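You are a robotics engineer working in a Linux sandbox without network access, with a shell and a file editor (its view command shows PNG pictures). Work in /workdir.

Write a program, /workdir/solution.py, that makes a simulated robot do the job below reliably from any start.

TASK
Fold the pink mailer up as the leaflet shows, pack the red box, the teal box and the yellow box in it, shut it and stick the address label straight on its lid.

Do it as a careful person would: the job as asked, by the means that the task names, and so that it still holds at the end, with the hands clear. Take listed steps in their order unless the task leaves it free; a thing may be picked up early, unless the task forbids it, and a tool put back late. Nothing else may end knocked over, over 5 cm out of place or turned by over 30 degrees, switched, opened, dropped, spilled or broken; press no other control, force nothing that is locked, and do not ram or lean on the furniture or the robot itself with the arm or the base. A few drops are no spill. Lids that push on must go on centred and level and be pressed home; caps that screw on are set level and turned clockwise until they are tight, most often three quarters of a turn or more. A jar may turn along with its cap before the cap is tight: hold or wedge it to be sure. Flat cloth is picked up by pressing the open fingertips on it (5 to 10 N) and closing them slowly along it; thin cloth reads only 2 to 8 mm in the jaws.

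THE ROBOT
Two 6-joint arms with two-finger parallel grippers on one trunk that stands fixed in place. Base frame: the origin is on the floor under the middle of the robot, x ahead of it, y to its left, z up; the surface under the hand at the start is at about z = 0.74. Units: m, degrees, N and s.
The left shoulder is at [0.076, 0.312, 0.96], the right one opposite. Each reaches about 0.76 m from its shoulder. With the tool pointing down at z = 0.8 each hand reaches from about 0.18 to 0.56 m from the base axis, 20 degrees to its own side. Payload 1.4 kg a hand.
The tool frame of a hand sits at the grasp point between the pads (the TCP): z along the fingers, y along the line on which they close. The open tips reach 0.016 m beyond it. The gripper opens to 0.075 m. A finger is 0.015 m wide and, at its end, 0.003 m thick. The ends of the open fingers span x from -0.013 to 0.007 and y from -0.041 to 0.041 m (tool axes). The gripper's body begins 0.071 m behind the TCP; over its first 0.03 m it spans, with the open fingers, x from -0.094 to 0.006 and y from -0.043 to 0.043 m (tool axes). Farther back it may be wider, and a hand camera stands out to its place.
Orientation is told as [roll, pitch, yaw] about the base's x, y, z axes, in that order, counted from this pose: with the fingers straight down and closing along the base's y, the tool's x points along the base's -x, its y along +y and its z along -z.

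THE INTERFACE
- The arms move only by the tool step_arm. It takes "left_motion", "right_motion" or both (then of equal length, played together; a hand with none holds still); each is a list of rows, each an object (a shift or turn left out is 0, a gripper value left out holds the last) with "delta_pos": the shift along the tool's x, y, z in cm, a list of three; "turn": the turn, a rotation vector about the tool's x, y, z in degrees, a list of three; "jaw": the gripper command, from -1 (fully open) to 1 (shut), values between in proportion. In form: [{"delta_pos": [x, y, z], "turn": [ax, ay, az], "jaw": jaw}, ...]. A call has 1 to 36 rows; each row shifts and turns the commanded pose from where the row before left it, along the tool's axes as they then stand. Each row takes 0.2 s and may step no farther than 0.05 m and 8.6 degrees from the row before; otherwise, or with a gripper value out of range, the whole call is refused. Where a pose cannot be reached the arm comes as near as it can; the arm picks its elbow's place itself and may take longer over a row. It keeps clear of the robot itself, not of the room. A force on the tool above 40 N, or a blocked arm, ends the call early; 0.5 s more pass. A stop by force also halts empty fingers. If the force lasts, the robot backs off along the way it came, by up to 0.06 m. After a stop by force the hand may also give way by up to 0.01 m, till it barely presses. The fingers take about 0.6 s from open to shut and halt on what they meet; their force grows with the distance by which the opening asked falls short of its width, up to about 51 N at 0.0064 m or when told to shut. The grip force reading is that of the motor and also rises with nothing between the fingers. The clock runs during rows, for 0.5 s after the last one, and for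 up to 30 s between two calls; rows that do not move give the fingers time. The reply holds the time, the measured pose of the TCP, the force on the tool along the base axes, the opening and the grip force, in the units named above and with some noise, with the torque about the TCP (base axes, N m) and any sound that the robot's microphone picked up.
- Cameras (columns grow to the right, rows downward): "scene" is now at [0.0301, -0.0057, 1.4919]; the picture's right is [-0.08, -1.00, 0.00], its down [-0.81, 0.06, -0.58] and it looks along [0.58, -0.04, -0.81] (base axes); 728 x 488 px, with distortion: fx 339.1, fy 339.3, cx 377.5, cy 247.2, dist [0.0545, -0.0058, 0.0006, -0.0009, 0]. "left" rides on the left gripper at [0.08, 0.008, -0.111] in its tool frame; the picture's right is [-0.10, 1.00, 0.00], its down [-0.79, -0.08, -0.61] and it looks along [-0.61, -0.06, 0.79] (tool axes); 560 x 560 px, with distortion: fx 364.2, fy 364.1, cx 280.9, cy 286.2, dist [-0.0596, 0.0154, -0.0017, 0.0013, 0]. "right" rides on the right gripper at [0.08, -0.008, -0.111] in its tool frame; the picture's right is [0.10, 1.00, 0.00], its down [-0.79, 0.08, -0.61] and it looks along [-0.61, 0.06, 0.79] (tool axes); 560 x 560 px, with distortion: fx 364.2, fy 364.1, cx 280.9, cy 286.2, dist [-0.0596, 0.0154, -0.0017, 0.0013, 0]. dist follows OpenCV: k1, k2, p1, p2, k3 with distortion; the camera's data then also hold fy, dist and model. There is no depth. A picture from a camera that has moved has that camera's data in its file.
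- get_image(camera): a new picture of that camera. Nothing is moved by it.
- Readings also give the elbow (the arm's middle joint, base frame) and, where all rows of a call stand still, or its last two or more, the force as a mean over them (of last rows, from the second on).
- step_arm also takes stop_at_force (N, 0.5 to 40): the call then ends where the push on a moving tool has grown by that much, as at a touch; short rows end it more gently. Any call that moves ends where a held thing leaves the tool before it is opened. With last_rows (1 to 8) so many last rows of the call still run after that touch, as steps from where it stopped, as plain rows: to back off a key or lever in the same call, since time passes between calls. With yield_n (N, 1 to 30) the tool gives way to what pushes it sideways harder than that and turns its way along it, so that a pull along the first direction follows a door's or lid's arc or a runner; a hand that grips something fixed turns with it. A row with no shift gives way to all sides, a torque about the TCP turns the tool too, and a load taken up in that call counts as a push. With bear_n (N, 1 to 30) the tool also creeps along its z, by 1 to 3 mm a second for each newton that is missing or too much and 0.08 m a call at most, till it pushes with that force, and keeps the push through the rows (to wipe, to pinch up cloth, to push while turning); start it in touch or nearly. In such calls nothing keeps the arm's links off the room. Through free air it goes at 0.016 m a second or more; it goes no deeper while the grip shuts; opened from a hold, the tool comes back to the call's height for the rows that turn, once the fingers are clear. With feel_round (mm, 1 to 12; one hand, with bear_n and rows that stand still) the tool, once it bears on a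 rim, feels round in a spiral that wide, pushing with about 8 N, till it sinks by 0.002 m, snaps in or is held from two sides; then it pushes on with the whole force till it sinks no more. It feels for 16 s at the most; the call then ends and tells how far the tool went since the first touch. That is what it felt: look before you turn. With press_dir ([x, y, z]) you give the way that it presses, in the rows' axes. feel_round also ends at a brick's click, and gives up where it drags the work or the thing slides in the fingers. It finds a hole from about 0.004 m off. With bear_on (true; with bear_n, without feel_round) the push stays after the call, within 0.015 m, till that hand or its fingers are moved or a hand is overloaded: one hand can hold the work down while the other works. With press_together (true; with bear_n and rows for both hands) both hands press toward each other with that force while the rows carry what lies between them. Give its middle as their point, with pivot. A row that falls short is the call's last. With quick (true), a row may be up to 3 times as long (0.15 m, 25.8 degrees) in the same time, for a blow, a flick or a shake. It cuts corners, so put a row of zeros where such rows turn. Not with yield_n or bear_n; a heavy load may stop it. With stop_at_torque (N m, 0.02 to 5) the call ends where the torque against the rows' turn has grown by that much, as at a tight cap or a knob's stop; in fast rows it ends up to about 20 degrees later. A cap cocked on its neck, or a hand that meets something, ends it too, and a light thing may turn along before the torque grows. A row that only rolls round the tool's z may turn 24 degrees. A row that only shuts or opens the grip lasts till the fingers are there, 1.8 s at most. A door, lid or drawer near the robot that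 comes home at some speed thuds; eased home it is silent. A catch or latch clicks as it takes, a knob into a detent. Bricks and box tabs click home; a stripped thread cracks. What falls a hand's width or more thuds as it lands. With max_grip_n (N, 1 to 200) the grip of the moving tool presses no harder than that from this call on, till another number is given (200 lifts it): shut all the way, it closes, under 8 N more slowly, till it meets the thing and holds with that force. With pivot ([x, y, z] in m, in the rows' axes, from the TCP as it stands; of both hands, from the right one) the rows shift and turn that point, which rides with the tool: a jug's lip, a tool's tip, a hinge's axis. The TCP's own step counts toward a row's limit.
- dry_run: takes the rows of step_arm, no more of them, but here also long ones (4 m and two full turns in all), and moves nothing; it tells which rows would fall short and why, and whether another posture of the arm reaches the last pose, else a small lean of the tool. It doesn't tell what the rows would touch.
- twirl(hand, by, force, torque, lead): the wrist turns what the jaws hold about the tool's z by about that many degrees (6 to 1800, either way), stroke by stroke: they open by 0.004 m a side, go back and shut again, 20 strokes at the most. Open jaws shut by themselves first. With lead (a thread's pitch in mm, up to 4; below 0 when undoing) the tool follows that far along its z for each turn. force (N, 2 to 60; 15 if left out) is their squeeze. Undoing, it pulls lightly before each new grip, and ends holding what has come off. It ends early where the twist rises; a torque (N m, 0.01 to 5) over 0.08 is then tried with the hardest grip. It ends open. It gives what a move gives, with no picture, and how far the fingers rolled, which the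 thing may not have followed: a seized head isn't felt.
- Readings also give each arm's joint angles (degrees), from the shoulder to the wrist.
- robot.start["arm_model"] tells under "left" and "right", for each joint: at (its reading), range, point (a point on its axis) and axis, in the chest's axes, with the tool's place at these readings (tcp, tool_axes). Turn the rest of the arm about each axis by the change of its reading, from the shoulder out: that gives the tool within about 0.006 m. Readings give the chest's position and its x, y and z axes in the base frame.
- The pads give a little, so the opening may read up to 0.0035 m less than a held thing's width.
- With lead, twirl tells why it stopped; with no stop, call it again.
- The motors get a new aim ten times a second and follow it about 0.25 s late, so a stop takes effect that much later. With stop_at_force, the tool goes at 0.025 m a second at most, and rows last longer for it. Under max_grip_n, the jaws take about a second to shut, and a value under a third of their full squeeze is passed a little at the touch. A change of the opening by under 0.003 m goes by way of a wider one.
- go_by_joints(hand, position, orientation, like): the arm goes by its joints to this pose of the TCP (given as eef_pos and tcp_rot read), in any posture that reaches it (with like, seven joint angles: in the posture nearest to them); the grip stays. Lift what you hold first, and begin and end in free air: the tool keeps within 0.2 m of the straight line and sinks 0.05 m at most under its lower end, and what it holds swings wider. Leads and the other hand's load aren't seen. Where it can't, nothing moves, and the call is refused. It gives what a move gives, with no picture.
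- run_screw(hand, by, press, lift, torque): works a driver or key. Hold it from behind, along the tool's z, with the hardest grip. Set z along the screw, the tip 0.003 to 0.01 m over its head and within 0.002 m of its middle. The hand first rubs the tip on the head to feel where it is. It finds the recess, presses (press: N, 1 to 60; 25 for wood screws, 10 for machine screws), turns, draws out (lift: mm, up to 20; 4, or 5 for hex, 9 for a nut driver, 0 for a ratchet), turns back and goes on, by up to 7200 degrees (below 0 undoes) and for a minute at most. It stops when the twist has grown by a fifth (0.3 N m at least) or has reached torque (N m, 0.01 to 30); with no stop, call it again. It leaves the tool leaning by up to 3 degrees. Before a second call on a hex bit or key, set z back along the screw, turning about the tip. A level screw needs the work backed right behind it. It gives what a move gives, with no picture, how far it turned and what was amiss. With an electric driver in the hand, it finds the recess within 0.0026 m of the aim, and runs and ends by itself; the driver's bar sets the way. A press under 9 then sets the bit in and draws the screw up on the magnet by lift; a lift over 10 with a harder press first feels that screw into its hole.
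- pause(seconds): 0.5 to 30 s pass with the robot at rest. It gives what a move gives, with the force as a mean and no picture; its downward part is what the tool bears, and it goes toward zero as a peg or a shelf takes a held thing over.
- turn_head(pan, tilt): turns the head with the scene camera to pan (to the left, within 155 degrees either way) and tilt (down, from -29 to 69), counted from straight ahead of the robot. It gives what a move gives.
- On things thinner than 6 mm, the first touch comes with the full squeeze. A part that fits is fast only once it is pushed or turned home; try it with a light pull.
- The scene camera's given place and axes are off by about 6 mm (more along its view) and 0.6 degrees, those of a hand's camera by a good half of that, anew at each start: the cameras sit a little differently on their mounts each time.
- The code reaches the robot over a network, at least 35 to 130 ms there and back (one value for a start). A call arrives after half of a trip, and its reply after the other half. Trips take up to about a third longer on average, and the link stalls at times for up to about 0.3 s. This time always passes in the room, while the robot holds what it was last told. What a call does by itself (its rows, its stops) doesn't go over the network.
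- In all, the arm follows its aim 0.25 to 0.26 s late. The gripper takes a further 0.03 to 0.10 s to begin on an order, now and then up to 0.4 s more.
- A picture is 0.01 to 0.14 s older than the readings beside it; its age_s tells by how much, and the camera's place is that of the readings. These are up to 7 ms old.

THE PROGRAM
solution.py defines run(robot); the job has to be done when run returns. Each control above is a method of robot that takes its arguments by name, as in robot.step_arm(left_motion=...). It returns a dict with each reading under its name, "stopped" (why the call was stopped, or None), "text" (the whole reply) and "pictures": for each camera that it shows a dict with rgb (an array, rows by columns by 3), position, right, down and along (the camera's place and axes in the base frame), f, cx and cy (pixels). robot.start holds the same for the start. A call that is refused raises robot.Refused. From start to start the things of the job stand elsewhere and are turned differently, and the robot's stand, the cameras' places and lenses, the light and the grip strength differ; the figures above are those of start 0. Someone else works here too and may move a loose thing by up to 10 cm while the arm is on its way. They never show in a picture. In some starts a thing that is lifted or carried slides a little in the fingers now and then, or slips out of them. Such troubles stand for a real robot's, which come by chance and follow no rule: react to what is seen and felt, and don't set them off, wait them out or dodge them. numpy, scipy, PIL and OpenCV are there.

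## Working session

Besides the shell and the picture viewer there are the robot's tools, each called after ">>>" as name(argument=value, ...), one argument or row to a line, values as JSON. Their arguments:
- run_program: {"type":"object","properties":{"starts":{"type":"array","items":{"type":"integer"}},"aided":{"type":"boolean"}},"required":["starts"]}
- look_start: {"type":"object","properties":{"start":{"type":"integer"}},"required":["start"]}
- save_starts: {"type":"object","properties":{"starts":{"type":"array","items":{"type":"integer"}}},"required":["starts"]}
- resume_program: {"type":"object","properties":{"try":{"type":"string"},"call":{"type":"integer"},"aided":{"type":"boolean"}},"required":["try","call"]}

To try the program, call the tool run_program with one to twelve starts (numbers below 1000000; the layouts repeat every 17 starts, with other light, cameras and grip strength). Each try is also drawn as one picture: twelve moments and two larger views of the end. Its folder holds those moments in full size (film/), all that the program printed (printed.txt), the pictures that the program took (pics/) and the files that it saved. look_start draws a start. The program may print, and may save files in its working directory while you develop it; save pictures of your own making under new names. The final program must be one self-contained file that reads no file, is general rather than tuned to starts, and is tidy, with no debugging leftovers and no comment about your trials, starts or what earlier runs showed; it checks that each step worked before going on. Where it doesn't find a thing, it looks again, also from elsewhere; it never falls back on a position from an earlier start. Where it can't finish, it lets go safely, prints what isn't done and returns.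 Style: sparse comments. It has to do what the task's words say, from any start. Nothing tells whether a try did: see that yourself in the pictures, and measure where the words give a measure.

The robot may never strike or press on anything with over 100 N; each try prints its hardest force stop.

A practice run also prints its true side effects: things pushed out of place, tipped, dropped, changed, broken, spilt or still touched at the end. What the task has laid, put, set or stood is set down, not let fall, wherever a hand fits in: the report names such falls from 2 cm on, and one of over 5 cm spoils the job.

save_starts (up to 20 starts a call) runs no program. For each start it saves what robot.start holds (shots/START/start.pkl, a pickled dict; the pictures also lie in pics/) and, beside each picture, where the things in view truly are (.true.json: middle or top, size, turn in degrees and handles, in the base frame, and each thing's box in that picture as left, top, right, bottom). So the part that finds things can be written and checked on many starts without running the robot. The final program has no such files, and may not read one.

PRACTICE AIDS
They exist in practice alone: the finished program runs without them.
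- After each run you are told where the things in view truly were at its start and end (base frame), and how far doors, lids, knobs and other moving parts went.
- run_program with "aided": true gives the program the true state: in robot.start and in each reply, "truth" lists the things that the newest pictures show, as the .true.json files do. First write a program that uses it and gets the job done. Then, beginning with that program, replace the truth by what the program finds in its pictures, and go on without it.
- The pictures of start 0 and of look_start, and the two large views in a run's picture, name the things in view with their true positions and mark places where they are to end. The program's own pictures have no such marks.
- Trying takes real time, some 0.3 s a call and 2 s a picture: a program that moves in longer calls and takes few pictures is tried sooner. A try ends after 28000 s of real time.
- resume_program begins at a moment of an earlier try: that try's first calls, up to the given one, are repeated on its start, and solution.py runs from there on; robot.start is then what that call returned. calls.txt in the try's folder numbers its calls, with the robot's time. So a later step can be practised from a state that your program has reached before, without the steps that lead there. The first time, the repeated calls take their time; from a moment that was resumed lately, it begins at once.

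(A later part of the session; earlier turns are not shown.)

```bash
cd /workdir && cat src/f_plan.py
```

```text
class Table:
    """What stands round the mailer: the table's near edge, and the distance to low, middling and tall things."""

    def __init__(self, near, things):
        self.near = near
        things = [*things, (0.125, GRID[..., 0] < 0.17)]
        self.maps = [(height, cv2.distanceTransform((~mask).astype(np.uint8), cv2.DIST_L2, 5) * CELL) for height, mask in things]

    def clearance(self, P, skip=0):
        i, j = (np.clip((P[..., k] - GRID[0, 0, k]) / CELL + 0.5, 0, GRID.shape[k] - 1).astype(int) for k in (0, 1))
        z = P[..., 2] - TABLE
        return np.min([np.maximum(away[i, j], z - height) for height, away in self.maps[skip:]], 0)


def morph(mask, how, size):
    return cv2.morphologyEx(mask.astype(np.uint8), how, np.ones((size, size), np.uint8)) > 0


def survey(view, state):
    """Coloured things are low, dark ones middling (the label juts out from one), and printed ones at the back tall."""
    uv = view.project(GRID)
    mailer = morph(view.fill(outlines(state)), cv2.MORPH_DILATE, 13).astype(np.uint8)
    seen = view.open_at(uv) & (view.sample(mailer, uv) == 0)
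    colour = cv2.GaussianBlur(view.sample(view.log, uv), (0, 0), 0.7) - table_colour(view)
    r, g, b = np.moveaxis(colour, -1, 0)
    x = GRID[..., 0]
    strip = (x[:, 0] > 0.15) & (x[:, 0] < 0.33), abs(GRID[0, :, 1] + 0.1) < 0.3
    step = np.where(seen[2:] & seen[:-2], g[2:] - g[:-2], 0)[strip[0][1:-1]][:, strip[1]]
    edges = np.flatnonzero((step > 0.15).mean(1) > 0.2)
    near = x[strip[0], 0][edges.max()] if len(edges) else 0.19
    seen &= x > near + 0.012
    low = morph(seen & ((np.ptp(colour, axis=-1) > 0.24) | (r + b - 2 * g > 0.13) & (g < -0.5)), cv2.MORPH_OPEN, 3)
    low = morph(low, cv2.MORPH_CLOSE, 7)
    dark = morph(seen & (g < -0.62) & ~low, cv2.MORPH_OPEN, 5)
    lines = view.sample(cv2.morphologyEx(view.log[..., 1], cv2.MORPH_BLACKHAT, np.ones((5, 5), np.uint8)), uv) > 0.07
    lines = morph(lines & seen & (x > 0.6) & ~morph(low | dark, cv2.MORPH_DILATE, 9), cv2.MORPH_CLOSE, 15)
    return Table(near, [(0.04, low), (0.08, dark | np.roll(dark, -6, 0)), (0.3, morph(lines, cv2.MORPH_OPEN, 3))])


LATTICE = np.arange(0.26, 0.55, 0.015), np.arange(-0.36, 0.17, 0.02), np.arange(-180, 180, 10)
PLACES = corners(*LATTICE)
BENCH = (abs(PLACES - [0.38, -0.1, 0]) < [0.095, 0.225, 125]).all(1)


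def place_of(state):
    return np.array([state['x'], state['y'], state['a']])


def spread(P, places):
    """Points of the mailer's frame at each of the places (x, y, a)."""
    Q = Rot.from_euler('z', places[:, 2:], degrees=True).as_matrix()
    return P @ Q.transpose(0, 2, 1) + (places * [1, 1, 0])[:, None], Q


def apart(a, b):
    """How far places lie from each other, a degree counting for 2 mm."""
    return np.hypot(norm((a - b)[..., :2]), wrap((a - b)[..., 2]) / 500)


def standing(rig, places):
    """The mm to spare round the mailer at these places, and a measure of how crowded it is there."""
    gaps = rig.table.clearance(spread(rim({**rig.mailer, **HOME})[0][::3], places)[0]) * 1000
    ledge = (spread(corners((-0.056, 0.056), (-0.09, 0.09), (0,)), places)[0][..., 0].min(1) - rig.table.near + 0.01) * 1000
    return np.minimum(gaps.min(1), ledge), (np.maximum(1 - gaps / 32, 0) ** 3).sum(1) * 4 + np.maximum(5 - ledge, 0) / 3


def leeway(rig, arm, tips, axes, skip=0):
    """The margin of poses of a hand to the arm's limits, the robot's trunk and the things on the table; 10 is ample."""
    margin = arm.room(tips, axes)
    ok = margin > 0
    C, tips = balls(arm.side, tips[ok], axes[ok]), tips[ok]
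    ledge = np.where(tips[:, 2] < TABLE + 0.003, tips[:, 0] - rig.table.near - 0.02, 1)
    free = np.min([(rig.table.clearance(C, skip) - RADII).min(-1), off_trunk(C) - 0.008, ledge], 0)
    margin[ok] = np.minimum(margin[ok], 700 * free)
    return margin


class Way:
    """A path for one hand. Along its first `alone` points the other hand is not near."""

    def __init__(self, frame, points, alone=0):
        self.frame, self.points, self.arm, self.alone = frame, points, frame.arm, alone
        self.tips, self.axes = [], []
        for p, R, *_ in frame.path(points, HOME):
            self.tips.append(p)
            self.axes.append(self.axes[-1] if R is None else R)
        self.tips, self.axes = np.array(self.tips), np.array(self.axes)
        self.wrists = (self.tips - self.axes @ (WRIST + TIP))[alone:]

    def poses(self, places, which=slice(None)):
        tips, Q = spread(self.tips[which], places)
        return tips, Q[:, None] @ self.axes[which]

    def margin(self, places, skip=0):
        margin = self.arm.room(*self.poses(places)).min(1)
        ok = margin > 0
        if ok.any():
            margin[ok] = leeway(self.frame.rig, self.arm, *self.poses(places[ok]), skip).min(1)
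        return margin


FACES = [ConvexHull(P).equations for P in hand_parts(0)]


def keeps_off(way, k, state, names):
    """Whether the hand at a point of its way keeps off these panels."""
    P = (surface({**state, **HOME}, names) - way.tips[k]) @ way.axes[k] + TIP
    return min((P @ faces[:, :3].T + faces[:, 3]).max(1).min() for faces in FACES) > 0.005


def spares(way):
    state = {**way.frame.rig.mailer, 'front': 90}
    return keeps_off(way, 1, state, [name for name in NAMES[2:] if 'front' not in name or state[name] > 20])


def grasps(m, hands, places, after=lambda point: []):
    """For each hand, the way to the first of the places (v, z) on the front wall where it fits."""
    slant = np.cos(np.radians(np.clip(m.rig.mailer['front'] - 20 * m.rig.tries, 40, 90)))
    options = [[Way(m, [(-58 - 34 * slant, v, 100, hand, 0.048 + 0.025 * slant), (-58, v, z, hand), *after((-58, v, z, hand))]) for v, z in places] for hand in hands]
    return [way for ways in options for way in islice(filter(spares, ways), 1)]


def margins(job, places):
    """job: ways for the working hand, then (if any) for the holding hand. Gives the margin of each pair at each place."""
    work = np.array([way.margin(places) for way in job[0]]).T[:, :, None]
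    if len(job) == 1:
        return work
    score = np.minimum(work, np.array([way.margin(places) for way in job[1]]).T[:, None])
    left = unit(90 - places[:, 2])
    for (i, a), (j, b) in product(enumerate(job[0]), enumerate(job[1])):
        spans = a.wrists[:, None] - b.wrists
        crossed = (left @ spans.reshape(-1, 3).T * a.arm.side).min(1) + 0.05
        score[:, i, j] = np.minimum(score[:, i, j], crossed * 500) if a.arm is not b.arm else -99
        ok = score[:, i, j] > 0
        if ok.any():
            nearest = np.unravel_index(np.argsort(norm(spans), None)[:8:2], spans.shape[:2])
            A, B = (balls(way.arm.side, *way.poses(places[ok], k + way.alone)) for way, k in zip((a, b), nearest))
            score[ok, i, j] = np.minimum(score[ok, i, j], (between(A, B, -3).min(1) - 0.015) * 800)
    return score


def slides(rig, toll):
    """For each of the places, how hard it is to slide the mailer there, and the place before it on the way."""
    index = np.arange(len(PLACES)).reshape([len(axis) for axis in LATTICE])
    a, b = np.hstack([[index.ravel(), np.roll(index, step, (0, 1, 2)).ravel()] for step in product((-1, 0, 1), repeat=3) if any(step)])
    length = apart(PLACES[a], PLACES[b])
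    graph = coo_matrix((length * (toll[a] + toll[b]) / 2 + 1000 * (length > 0.05), (a, b)))
    return dijkstra(graph, indices=apart(PLACES, place_of(rig.mailer)).argmin(), return_predecessors=True)


def best_path(rig, jobs, spots):
    """Places from here to one that suits the first job and, as far as may be, those after it, and that is easy to get to."""
    spare, crowding = standing(rig, PLACES)
    P = spread(spots, PLACES)[0]
    far = np.array([(norm((P - shoulder(side))[..., :2]) + (P[..., 0] < 0.27)).min(1) for side in SIDES])
    awkward = far.max(0) > 0.52 if len(spots) > 1 else (far.min(0) > 0.47) | (abs(PLACES[:, 2]) > 130)
    cost, before = slides(rig, 1 + crowding + 6 * awkward)
    k = np.flatnonzero(BENCH & (spare > -2))
    if not len(k):
        raise Trouble('there is no room to work on the mailer')
    merit = lambda places: np.minimum(margins(jobs[0], places).max((1, 2)), standing(rig, places)[0] / 2 + 3)
    margin = merit(PLACES[k])
    ok = margin >= min(margin.max() - 2, 4)
    k, score = k[ok], np.interp(margin[ok], [0, 7, 14], [0, 16, 22])
    for job in jobs[1:]:
        score = score + 0.5 * np.clip(margins(job, PLACES[k]).max((1, 2)), 0, 10)
    nodes = [k[np.argmax(score + 0.1 * np.minimum(spare[k], 25) - 22 * cost[k] + rig.whim(len(k)))]]
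    while before[nodes[-1]] >= 0:
        nodes.append(before[nodes[-1]])
    path = np.array([place_of(rig.mailer), *PLACES[nodes[-2::-1] or nodes]])
    nearby = path[-1] + corners((0, -0.007, 0.007), (0, -0.009, 0.009), (0, -4, 4))
    path[-1] = nearby[np.argmax(np.minimum(merit(nearby), 10))]
    path[:, 2] = np.unwrap(path[:, 2], period=360)
    for _ in range(2):
        path[1:-1] = (path[:-2] + 2 * path[1:-1] + path[2:]) / 4
    s = np.r_[0, np.cumsum(apart(path[1:], path[:-1]) + 1e-6)]
    return np.array([np.interp(np.linspace(0, s[-1], 25), s, column) for column in path.T]).T


def route(rig, arm, goal, R, width):
    """The shortest of some paths for the tip that keeps the hand clear of the mailer, the things and the other hand."""
    other = rig.other(arm)
    arm.point = other.point = TIP
    start, R0 = arm.aim()
    card, by = cKDTree(surface(rig.mailer)), turn_of(R0.T @ R)
    rolls = solve(arm.side, np.array([start, goal]), np.array([R0, R]))[0][:, 5]
    if abs(by[2] + arm.side * (rolls[1] - rolls[0])) > 180:
        by = by * (1 - 360 / norm(by))
    radii = RADII + np.r_[np.zeros(len(RADII) - 3), width / 2, width / 2, max(width / 2, arm.load + 0.005)]
    others = balls(other.side, *other.aim())
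    middle = np.array([rig.mailer['x'], rig.mailer['y'], TABLE])
    up = lambda p, z: np.array([*p[:2], max(p[2], TABLE + z)])
    vias = [[]] + [[up(start, z), up(goal, z)] for z in (0.09, 0.15, 0.2, 0.27)]
    for via in (middle + r * unit(a) + z * Z for a in range(0, 360, 30) for r, z in ((0.14, 0.12), (0.23, 0.15))):
        vias += [[via], [up(start, 0.11), via, up(goal, 0.11)]]
    best = (np.inf,)
    for via in vias:
        points = np.array([start, *via, goal])
        s = np.r_[0, np.cumsum(norm(np.diff(points, axis=0)) + 1e-4)]
        if s[-1] > best[0]:
            continue
        t = np.linspace(0, s[-1], 30)
        tips = np.array([np.interp(t, s, p) for p in points.T]).T
        axes = R0 @ Rot.from_rotvec(t[:, None] / s[-1] * by, degrees=True).as_matrix()
        C = balls(arm.side, tips, axes)
        free = (np.min([card.query(C)[0], rig.table.clearance(C), C[..., 2] - TABLE], 0) - radii).min(1)
        free = np.min([free, between(C, others) - 0.015, off_trunk(C)], 0)
        need = np.minimum(0.025, np.minimum(free[0] + 0.25 * t, free[-1] + 0.25 * t[::-1]))
        cost = s[-1] + 40 * (need - free).max() + 0.05 * max(0, 3 - arm.room(tips, axes)[1:-1].min())
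        if cost < best[0]:
            best = (cost, points, s, (need - free).max()); k = (need - free).argmax(); F = np.array([card.query(C[k])[0], rig.table.clearance(C[k]), C[k, :, 2] - TABLE]) - radii; dbg = (k, len(via), np.array(np.unravel_index(F.argmin(), F.shape)), F.min() * 1000, free[k] * 1000, free[0] * 1000, free[-1] * 1000)
    _, points, s, lack = best
    if lack > 0.01: note('!! route', arm.name, *dbg, lack * 1000)
    stops = np.union1d(s[1:], [s[-1] / 2] if norm(by) > 150 else [])
    return [(np.array([np.interp(k, s, p) for p in points.T]), R0 @ turn(by, k / s[-1])) for k in stops]


def travel(rig, goals):
    """goals: arm -> (place of the tip, axes, opening), the last two None if they stay."""
    paths = {}
    for arm, (p, R, opening, *_) in goals.items():
        opening = arm.opening if opening is None else opening
        first, *rest = route(rig, arm, p, arm.aim()[1] if R is None else R, max(opening, arm.width))
        paths[arm] = [(*first, opening, 0 * Z), *rest]
    rig.move(paths, speed=0.2, spin=38, free=True)


def park(rig, *arms):
    homes = {rig.left: (np.array([0.23, 0.33, 0.96]), tool(0), None), rig.right: (np.array([0.2, -0.47, 0.96]), tool(-25), None)}
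    goals = {arm: homes[arm] for arm in arms if norm(arm.aim()[0] - homes[arm][0]) > 0.02}
    if goals:
        travel(rig, goals)


def withdraw(rig):
    """Lets go of the card and draws both hands back from where they are."""
    for arm in rig.arms:
        p, R = arm.pose()
        loose = (p, R, None if arm.load else min(arm.width + 0.012, OPEN), 0 * Z)
        if p[2] < TABLE + 0.2:
            with suppress(Stop):
                rig.move({arm: [loose, loose, loose, (p - 0.04 * R @ Z + 0.04 * Z,)]}, speed=0.06, free=True, max_grip_n=200)
    for arm in rig.arms * 2:
        with suppress(Stop):
            park(rig, arm)
```

```bash
cd /workdir && cat src/g_move.py src/h_fold.py
```

```text
FREE = (0, 0, 0)


def estimate(view, state, loose, shapes):
    """The best fit to a scene picture of any of the shapes, near the mailer's last place or else farther off."""
    votes, fits = pinkness(view), []
    for wide in (False, True):
        for k, shape in enumerate(shapes or [{}]):
            free = {**dict.fromkeys(loose, 3), **dict.fromkeys(shape, 7)}
            guess = {**state, **shape}
            if wide:
                guess = locate(view, guess, guess['a'] + np.arange(-60, 61, 5), 0.2)
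            for _ in range(2):
                fit = Fit(view, unfold(view, guess, free), {**FLAT, **free}, (0.0005, 0.05), (10, 6, 4, 4))
                guess = {**guess, **{k: fit.state[k] for k in FLAT}}
                fits.append((votes[view.fill(outlines(fit.state)) > 0].sum() * fit.share ** 0.25 * (0.99 if k else 1), fit))
        best = max(fits, key=lambda f: f[0])[1]
        if best.share > 0.88:
            break
    return best


def look(rig, shapes=(), share=0.7):
    """Updates the mailer's place and the creases that the shapes name. Gives the picture if it agreed."""
    view = rig.view()
    fit = estimate(view, rig.mailer, rig.loose, shapes)
    note('   look', rig.nview, 's', np.array([(fit.state[k] - rig.mailer[k]) * (1000 if k in 'xy' else 1) for k in 'xya']), *[f'{short(k)}{fit.state.get(k, 0):.0f}' for k in sorted(fit.keys[3:])], fit.count, fit.share, '|', mtruth(), angles() if shapes else '')
    if fit.count < 60 or fit.share < share - 0.15 * (fit.count > 180):
        return None
    named = set(FLAT).union(*shapes, [name for name in rig.loose if 'ear' in name])
    rig.mailer = {**rig.mailer, **{name: fit.state[name] for name in named}}
    return view


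def peek(m, shapes=({},)):
    """The best fit of any of the shapes to a picture from a frame's hand, if it agrees."""
    rig, view = m.rig, m.rig.view(m.arm)
    fits = [Fit(view, {**rig.mailer, **shape}, {**FLAT, **dict.fromkeys(rig.loose, 3), **dict.fromkeys(shape, 7)}, (0.004, 0.4)) for shape in shapes]
    fit = max(fits, key=lambda fit: fit.share * fit.count ** 0.5)
    note('   peek', rig.nview, m.arm.name[0], np.array([(fit.state[k] - rig.mailer[k]) * (1000 if k in 'xy' else 1) for k in 'xya']), 'e', fit.e * [1000, 1000, 1000, 1, 1, 1], *[f'{short(k)}{fit.state[k]:.0f}' for k in shapes[0]], fit.count, fit.share, '|', mtruth())
    return fit if fit.count >= 25 and fit.share >= 0.66 and apart(place_of(fit.state), place_of(rig.mailer)) < 0.024 else None


def sight(m, shapes=({},)):
    """Sets a frame to what its hand's camera sees, so that the arm's errors drop out."""
    fit = peek(m, shapes)
    if fit:
        m.thing = dict(zip('xyza', np.insert(place_of(fit.state), 2, 0) - fit.e[[0, 1, 2, 5]]))
    return fit


def verify(rig):
    """Tells whether the head's camera sees the mailer, which must be where it was."""
    before = place_of(rig.mailer)
    seen = look(rig, share=0.6)
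    if apart(place_of(rig.mailer), before) > 0.02:
        raise Trouble('the mailer has moved')
    return seen


def check(m):
    """A last look before a hand goes in."""
    if not sight(m):
        if not verify(m.rig) and m.rig.tries < 2:
            raise Trouble('the mailer cannot be seen')
        m.thing = m.rig.mailer


def overlook(rig):
    park(rig, *rig.arms)
    shapes = list(rig.shapes)
    for share in (0.7, 0.65, 0.55):
        view = look(rig, shapes, share)
        if view:
            rig.table, rig.shapes = survey(view, rig.mailer), ()
            return view
        shapes = [{**{name: rig.mailer[name] for name in rig.loose}, **shape} for shape in [*rig.shapes, {}]]
    raise Hopeless('the mailer is out of sight or out of shape')


def reaching(arm, tip):
    """A hand that leans towards its shoulder as far as it must to get there."""
    out = tip - shoulder(arm.side)
    lean = -unit(bearing(out)) * np.interp(norm(out[:2]), [0.3, 0.42, 0.5, 0.58, 0.65], [0, 8, 18, 33, 48])
    return tool(np.clip(bearing(out), -25, 25), *lean[:2])


LID = 62.5
ON_BLANK = np.vstack([corners((-25, 25), (-175, -122, -60, 0, 60, 122, 175), (0,)), corners((87, 145, 195), (-50, 0, 50), (0,))]) / 1000
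ON_FRONT = np.array([-0.058 * X])
ON_LID = corners((-36, 0, 38), (-69, 69), (LID,)) / 1000


def drag(rig, path, spots):
    """Slides the mailer under two fingertips, as far along the path as one hold reaches."""
    if any(arm.load for arm in rig.arms):
        raise Trouble('no hand is free to slide the mailer')
    P = spread(spots + TABLE * Z, path)[0]
    R = [np.array([[reaching(arm, p) for p in row] for row in P]) for arm in rig.arms]
    far = [norm((P - shoulder(arm.side))[..., :2]) for arm in rig.arms]
    ok = [(leeway(rig, arm, P, axes) > 6) & (r < 0.56) for arm, axes, r in zip(rig.arms, R, far)]
    A, B = (balls(arm.side, P, axes) for arm, axes in zip(rig.arms, R))
    span = norm(spots[:, None] - spots)
    clear = (between(A[:, :, None], B[:, None]) > 0.04) & (A[:, :, None, 4, 1] - B[:, None, :, 4, 1] > 0.1)
    good = np.cumprod(ok[0][:, :, None] & ok[1][:, None] & clear & (span > 0.135), axis=0)
    strain = (good * (np.maximum(far[0] - 0.44, 0)[:, :, None] + np.maximum(far[1] - 0.44, 0)[:, None])).max(0)
    pair = np.unravel_index(np.argmax(good.sum(0) * span - 5 * strain), span.shape)
    n = good[:, pair[0], pair[1]].sum()
    note('drag', spots[pair[0]] * 1000, spots[pair[1]] * 1000, n)
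    if n < 2:
        raise Trouble('the hands cannot slide the mailer')
    tracks = {arm: (P[:n, i], axes[:n, i]) for arm, axes, i in zip(rig.arms, R, pair)}
    travel(rig, {arm: (p[0] + 0.08 * Z, axes[0], SHUT) for arm, (p, axes) in tracks.items()})
    verify(rig)
    rig.move({arm: [(p[0] + 0.012 * Z,)] for arm, (p, axes) in tracks.items()}, free=True)
    rig.move({arm: [(p[0],), (None, None, None, -6 * Z)] for arm, (p, axes) in tracks.items()}, speed=0.05)
    every = int(np.clip(0.015 / max(norm(np.diff(p, axis=0)).max() for p, axes in tracks.values()), 1, n - 1))
    paths = {}
    for arm, (p, axes) in tracks.items():
        way = np.gradient(p, axis=0)
        push = 3 * way / (norm(way)[:, None] + 1e-6) - 6 * Z
        paths[arm] = [(None, None, None, push[0])] + [(p[k], axes[k], None, push[k]) for k in (*range(every, n - 1, every), n - 1)]
    rig.move(paths, speed=0.2, tag='dragged')
    rig.move({arm: [(None, None, None, -2 * Z), (arm.pose()[0] + 0.07 * Z, None, None, 0 * Z)] for arm in rig.arms})
    rig.mailer = {**rig.mailer, **dict(zip('xya', path[n * 2 // 3]))}


def work_free(rig):
    """If the gift board lies on the blank, one hand holds it while the other draws the blank out."""
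    view = overlook(rig)
    card = morph(view.fill(outlines(rig.mailer)), cv2.MORPH_ERODE, 3)
    dark = view.log[..., 1] < np.median(view.log[card, 1]) - 0.25
    board = morph(tinted(view, 'board') & dark, cv2.MORPH_OPEN, 5) & (view.hidden == 0)
    P = GRID[GRID[:, 0, 0] > rig.table.near + 0.03] + BOARD * Z
    stuck, bare = (P[view.sample(np.uint8(mask), view.project(P)) > 0] for mask in (board & card, morph(board, cv2.MORPH_ERODE, 7)))
    note('   overlap', len(stuck))
    if len(stuck) < 20 or rig.tries > 1:
        return True
    stuck = stuck.mean(0) - BOARD * Z
    bare = bare[norm(bare - stuck) < 0.25]
    spots = spread(ON_BLANK + TABLE * Z, place_of(rig.mailer)[None])[0][0]
    pulls = (spots - stuck) * 0.06 / norm(spots - stuck)[:, None]
    axes = np.array([reaching(rig.right, p) for p in spots])
    merit = np.minimum(np.minimum(leeway(rig, rig.right, spots + pulls, axes), leeway(rig, rig.right, spots, axes)), 10)
    k = np.argmax(merit + np.minimum(standing(rig, place_of(rig.mailer) + pulls)[0], 20) / 2 - 40 * abs(norm(spots - stuck) - 0.22))
    pin = bare[np.argmin(np.maximum(norm((bare - shoulder(1))[:, :2]), 0.4) - 0.5 * np.minimum(norm(bare - spots[k]), 0.3) + 0.2 * norm(bare - stuck))]
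    note('   free', stuck * 1000, pin * 1000, spots[k] * 1000, merit[k])
    tips = {rig.left: (pin, reaching(rig.left, pin)), rig.right: (spots[k], axes[k])}
    travel(rig, {arm: (p + 0.08 * Z, R, SHUT) for arm, (p, R) in tips.items()})
    rig.move({arm: [(p + 0.012 * Z,)] for arm, (p, R) in tips.items()}, free=True)
    rig.move({arm: [(p,), (None, None, None, -7 * Z)] for arm, (p, R) in tips.items()}, speed=0.05)
    rig.move({rig.right: [(spots[k] + pulls[k], None, None, 50 * pulls[k] - 7 * Z)]}, speed=0.06, tag='drawn')
    rig.move({arm: [(None, None, None, -2 * Z), (arm.pose()[0] + 0.07 * Z, None, None, 0 * Z)] for arm in rig.arms})
    rig.mailer = {**rig.mailer, **dict(zip('xya', place_of(rig.mailer) + 0.75 * pulls[k]))}


def clamp(m, point):
    """Shuts the fingers on card."""
    m.go((*point[:3], None, SHUT), wait=3, tag='clamp')
    if not 0.0006 < m.arm.width < 0.006:
        raise Trouble('the fingers missed the card')


def take(hold):
    m, (above, low) = hold.frame, hold.points[:2]
    m.reach(above)
    check(m)
    m.go((*above[:2], 60), (*above[:2], low[2]), speed=0.08, free=True)
    clamp(m, low)


def let_go(hold):
    above, low = hold.points[:2]
    z = hold.frame.tip()[2]
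    hold.frame.go((*low[:2], z, low[3], above[4], FREE), (*low[:2], z), (*above[:2], z + 6), above)


PLACES_ON_FRONT = [(-55, 32), (-45, 32), (-45, 40), (-35, 32), (-35, 40), (-22, 32), (-22, 41)]


def carry(rig, path):
    """Grips the standing front wall and leads the mailer along the path, as far as one grip reaches."""
    hands = [(heading, 0, lean) for heading in (90, -90) for lean in (-25, -10, 0, 15, 30)]
    ways = [way for arm in rig.arms if not arm.load for flip in (1, -1) for way in grasps(Frame(rig, arm, flip=flip), hands, PLACES_ON_FRONT[1:])]
    spare = np.minimum.accumulate(np.array([way.margin(path) for way in ways]), axis=1)
    counts = (spare > 4).sum(1)
    k = np.argmax([n + min(row[n - 1], 15) / 20 - abs(way.points[0][3][2]) / 200 for n, row, way in zip(counts, spare, ways)] + rig.whim(len(ways)) / 10)
    hold, n = ways[k], counts[k]
    note('carry', hold.arm.name, hold.frame.flip, hold.points[1], n)
    if n < 3:
        raise Trouble('no hand can take the mailer by its front wall')
    take(hold)
    x, y, z, hand = hold.points[1]
    m, path = hold.frame, path[:n]
    off = place_of(m.thing) - path[0]
    off[2] = wrap(off[2])
    things = [{**m.thing, **dict(zip('xya', place))} for place in path + np.linspace(off, 0, n)]
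    poses = [m.path([(x, y, max(z + 2, m.tip()[2] - 3), hand)], thing)[0][:2] for thing in things]
    every = max(1, int(1 / max(norm(poses[1][0] - poses[0][0]) / 0.025, abs(path[1, 2] - path[0, 2]) / 6, 0.1)))
    marks, arm = [0, *range(every, n - 1, every), n - 1], hold.arm
    for leg in [marks[:1], *(marks[k:k + 4] for k in range(1, len(marks), 4)), marks[-1:], marks[-1:]]:
        lag = (arm.aim()[0] - arm.pose()[0]) * [1, 1, 0]
        rig.move({arm: [(poses[k][0] + lag, poses[k][1]) for k in leg]}, tag='led')
    rig.mailer = {**rig.mailer, **dict(zip('xya', path[-1]))}
    m.thing = {**things[-1], 'x': things[-1]['x'] + lag[0], 'y': things[-1]['y'] + lag[1]}
    let_go(hold)


def covered(rig):
    return rig.mailer['back'] + rig.mailer['lid'] > 118


def arrange(rig, *jobs, least=7):
    """Brings the mailer to where the first job can be done, and gives the best ways of doing it."""
    path = None
    for attempt in range(7):
        here = place_of(rig.mailer)
        score = margins(jobs[0], here[None])[0]
        there = path is not None and apart(path[-1], here) < 0.013
        if score.max() > max(least + min(rig.tries, 2) - attempt, 3) or there and score.max() > 4:
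            best = np.unravel_index(np.argmax(np.minimum(score, 15) + score / 100 + rig.whim(*score.shape)), score.shape)
            note('   ways', *best, score[best])
            return [ways[k] for ways, k in zip(jobs[0], best)]
        spots = ON_LID if covered(rig) else ON_FRONT if rig.mailer['front'] > 35 else ON_BLANK
        path = best_path(rig, jobs, spots)
        note('goal', path[-1] * [1000, 1000, 1], score.max(), margins(jobs[0], path[-1:]).max(), standing(rig, path)[0].min())
        if spots is ON_FRONT:
            carry(rig, path)
        else:
            drag(rig, path, spots)
        overlook(rig)
    raise Trouble('the mailer could not be brought within reach')


def arc(radius, deg):
    return np.array([radius * np.cos(np.radians(deg)), 0, radius * np.sin(np.radians(deg))])


def ways(rig, creases, points, arms=None, alone=0):
    return [Way(Frame(rig, arm, *crease, flip), points, alone) for crease in creases for arm in arms or rig.arms for flip in (1, -1)]


def holds(rig, spots, hands):
    options = [Way(Frame(rig, arm), [(x - 22, y, 95, hand, SHUT), (x, y, 0)], 1) for arm in rig.arms for x, y in spots for hand in hands]
    return [way for way in options if keeps_off(way, 1, rig.mailer, NAMES[1:5])] or options


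def bearing_on(x, y, z, force):
    """Points that let a fingertip land before it begins to press."""
    return [(x, y, z, None, None, (0, 0, -f)) for f in (0, 1.5, 3, force)]


def press(hold, force):
    above, (x, y, _) = hold.points
    hold.frame.reach(above)
    check(hold.frame)
    hold.frame.go((x, y, 60), (x, y, 12), free=True)
    hold.frame.go(*bearing_on(x, y, 0, force), speed=0.05, tag='press')


def swing(m, hand, radius, until, most, force=0.5):
    """Turns a panel about its crease with a fingertip that keeps to its arc and pushes as hard as it must. Gives the angle reached."""
    deg = bearing(m.tip()[::2])
    for _ in range(14):
        if deg > until or force > most or norm(m.tip()[::2]) > 64 > 120 - deg:
            break
        goal = min(deg + 20, until + 6)
        force += (goal - deg) / 50
        push = arc(force, goal + 90) - arc(goal < 60, goal)
        m.go((*arc(np.interp(goal, [5, 30, 60], [57, 52, radius]), goal), hand, None, tuple(push)), speed=0.08, tag='swing')
        deg = bearing(m.tip()[::2])
        force += np.clip((goal - deg) / 8, -1, 2)
    return deg


EDGES = {'front': (61.5, [(-56, v, 180) for v in (-45, 45)]), 'flap': (56.2, [(227.3, v, 0) for v in (-35, 35)])}


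def pinch_job(rig, name):
    length, creases = EDGES[name]
    return [ways(rig, creases, [(length - 35, 0, 0, (90, 0, 0)), (length + 3, 0, 0), (length - 42, 0, 20, (90, -40, 0))])]


def pinch(m, length, lean):
    """One fingertip bears on the card by the crease, the other grips the free edge and is rolled up with it.
    Gives the opening, less the panel's length, before and after the roll."""
    arm, x = m.arm, length - 32.5
    m.go((x, 0, 20, (90, lean, 0)), (x, 0, 9), speed=0.05, free=True)
    m.go(*bearing_on(x, 0, -1, 27 - m.rig.tries), speed=0.04)
    for force in (16, 20, 25):
        m.go((x, 0, -1, None, length / 1000 - 0.014), wait=3, max_grip_n=force, tag='squeeze')
        slack = arm.width * 1000 - length
        if slack < 8:
            break
    inner = TIP + Y * m.flip * arm.width / 2
    m.go((m.tip()[0] - arm.width * 500, 0, 0, (90, -42, 0), None, (0, 0, -25)), spin=25, max_grip_n=12, point=inner, tag='rolled')
    return slack, arm.width * 1000 - length


def raise_edge(rig, name, later):
    arrange(rig, later, pinch_job(rig, name))
    m, length = arrange(rig, pinch_job(rig, name), later)[0].frame, EDGES[name][0]
    arm, lean, shapes = m.arm, 0.7, [{name: 18}, {name: 0}]
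    above = (length - 32, 0, 45, (90, 0, 0), OPEN)
    m.reach(above)
    check(m)
    rig.expect(*shapes, {name: 40})
    for _ in range(6):
        slack = grip = -20
        with suppress(Stop):
            slack, grip = pinch(m, length, lean)
        x, _, z = m.local(arm.aim()[0] + arm.aim()[1] @ (TIP - arm.point))
        m.go((x, 0, z, None, arm.width, FREE), (x + 10, 0, z + 12, None, OPEN))
        m.go((x + 12, 0, 55), above, max_grip_n=200, free=True)
        fit = sight(m, shapes)
        note('   pinch', lean, slack, grip, angles())
        if not fit or grip > -7 or fit.state[name] > 11:
            break
        lean = np.clip(lean + (-1.2 if slack < -2 else 0.7), -2, 3.5)
    m.go((length - 20, 0, 80))
    overlook(rig)
    return rig.mailer[name] > 9


def front_job(rig):
    sweeps = [[(76, 0, 70, (90, lean, 0), SHUT), (76, 0, 5), (56, 0, 5), *[arc(49, a) for a in (45, 80, 115, 150)], (-62, 0, 25)] for lean in (28, 18)]
    if rig.mailer['back'] < 20:
        spots, leans = [(32, v) for v in (-55, 55)], ((25, 0), (15, 20), (15, -20), (0, 30), (0, -30))
    else:
        spots, leans = [(20, v) for v in (-70, 70)], ((-4, 0), (-4, 16), (-4, -16), (-4, 30), (-4, -30))
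    return [[way for sweep in sweeps for way in ways(rig, [(-56, v, 180) for v in (-55, 55)], sweep, alone=1)],
            holds(rig, spots, [(h, *lean) for h in (90, -90) for lean in leans])]


def front_wall(rig, until):
    """Swings the front wall up to an angle, from which it springs back about half way."""
    if rig.mailer['front'] < 9 and not raise_edge(rig, 'front', front_job(rig)):
        return
    work, hold = arrange(rig, front_job(rig), *([ears_job(rig, 1)] if rig.mailer['back'] > 20 else []))
    m, (above, start, under, *_), rest = work.frame, work.points, (until - 7) * 0.55
    m.reach(above)
    press(hold, 13)
    check(m)
    m.go(start, speed=0.08, free=True)
    rig.expect({'front': rest, 'Lfront ear': -3, 'Rfront ear': -3}, {'front': rig.mailer['front']})
    m.go(under if rig.mailer['front'] < 35 else arc(54, 25), speed=0.08)
    deg = swing(m, None, 49 if until < 100 else 46, until, 12)
    m.go((*arc(49, deg - 15), None, None, FREE), *[arc(52, a) for a in range(int(deg) - 40, 60, -30)], (50, 0, 90), tag='back')
    x, y, _ = hold.points[1]
    hold.frame.go((x, y, 0, None, None, FREE), (x - 10, y, 100), free=True)
    overlook(rig)
    if rig.mailer['front'] > rest - 14 and deg > until - 8:
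        rig.mailer['front'] = np.clip(rig.mailer['front'], rest - 3, rest + 3)
        return True


SCOOP = [(224, 0, 10, (90, 25, 0), 0.036), (193, 0, 11), (185, 0, 50), (166, 0, 97, (90, 25, 0, 22))]
LIFT = [(deg, (90, lean, 0, 22)) for deg, lean in ((30, 25), (48, 22), (66, 15), (85, 5), (104, -4))]
BEHIND = [(190, 0, 175, (90, 25, 0, 22), SHUT), (212, 0, 125), (205, 0, 60, (90, 30, 0)), (180, 0, 14, (90, 33, 0)), (135, 0, 12), (60, 0, 32), arc(48, 68)]
OVER = [(*arc(48, 85), (90, 30, 0)), (*arc(48, 118), (90, 22, 0)), arc(48, 135)]


def back_job(rig):
    return [ways(rig, [(56, v, 0) for v in (-55, -25, 25, 55)], [arc(48, 166).tolist() + [OVER[1][3]], *SCOOP, *[(*arc(208, deg), hand) for deg, hand in LIFT], *BEHIND, *OVER], alone=1),
            holds(rig, [(-12, v) for v in (-55, 55)], [(h, x, y) for h in (70, 90, 110, -70, -90, -110) for x, y in ((-26, 0), (-24, 20), (-24, -20))])]


def pull_up(m):
    """Scoops up the flap, and pulls the lid and the back wall upright by it."""
    m.go(SCOOP[0], speed=0.08, free=True)
    m.go(*SCOOP[1:], speed=0.08, tag='scoop')
    clamp(m, (176, 0, 91))
    for deg, hand in LIFT:
        m.go((*arc(norm(m.tip()[::2]), deg), hand, None, tuple(arc(2, deg))), speed=0.1)
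    radius = norm(m.tip()[::2])
    m.go((*arc(radius, 85), (90, 8, 0, 22), None, FREE), (*arc(radius, 68), (90, 20, 0, 22)))
    m.go((*arc(radius, 68), None, 0.03), arc(radius + 50, 62), tag='off')
    if not look(m.rig, [{'back': 38, 'lid': 2, 'flap': 4}, {'back': 2, 'lid': 0, 'flap': 15}, {'back': 5, 'lid': 50, 'flap': 0}]) or m.rig.mailer['back'] < 20:
        raise Trouble('the back wall did not stay up')


def back_wall(rig):
    """Lifts the back wall, then pushes it over from behind."""
    flat = rig.mailer['back'] < 20
    if flat and rig.mailer['flap'] < 9 and not raise_edge(rig, 'flap', back_job(rig)):
        return
    work, hold = arrange(rig, back_job(rig))
    m = work.frame
    m.reach((SCOOP[0][0], 0, 60, *SCOOP[0][3:]) if flat else (240, 0, 170, *BEHIND[0][3:]))
    press(hold, 13)
    check(m)
    ears = {side + 'back ear': -5 for side in 'LR'}
    rig.expect({'back': 80, 'lid': -5, 'flap': 2, **ears}, {'back': 45, 'lid': 0, 'flap': 3}, {'back': 0, 'lid': 0, 'flap': 15})
    if flat:
        pull_up(m)
    wider = max(0, arc(227, rig.mailer['back'])[0] - 174)
    m.go(*[(x + wider, *rest) for x, *rest in BEHIND[:4]], free=True, tag='behind')
    m.go(*BEHIND[4:], speed=0.08, tag='up')
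    swing(m, OVER[0][3], 49, 95, 9, 2.2)
    deg = swing(m, OVER[1][3], 49, 130, 14, 3.5)
    x, y, _ = hold.points[1]
    if deg > 122:
        m.go((*arc(48, deg + 5), None, None, (-4, 0, -6)), tag='bear')
        hold.frame.go((x, y, 3, None, None, FREE), (x - 36, y, 75), (x - 140, y, 110), tag='gone')
        for force in (8, 13, 17, 20, 22, 24, 26, 28, 30):
            m.go((*arc(50, 160 if force == 8 else 166), None, None, (-2, 0, -force)), speed=0.08, tag='over')
            note('      z', m.tip()[2])
            if m.tip()[2] < 11 - force / 4:
                break
        m.go((*arc(48, 160), None, None, (0, 0, -2)), (*arc(48, 140), None, None, FREE))
    m.go((*arc(50, 115), None, None, FREE), (*arc(52, 85), (90, 30, 0)), arc(60, 50), (90, 0, 50), (120, 0, 140), tag='back')
    if deg <= 122:
        raise Trouble('the back wall could not be pushed over')
    overlook(rig)
    return rig.mailer['back'] > 72 - 3 * rig.tries
```

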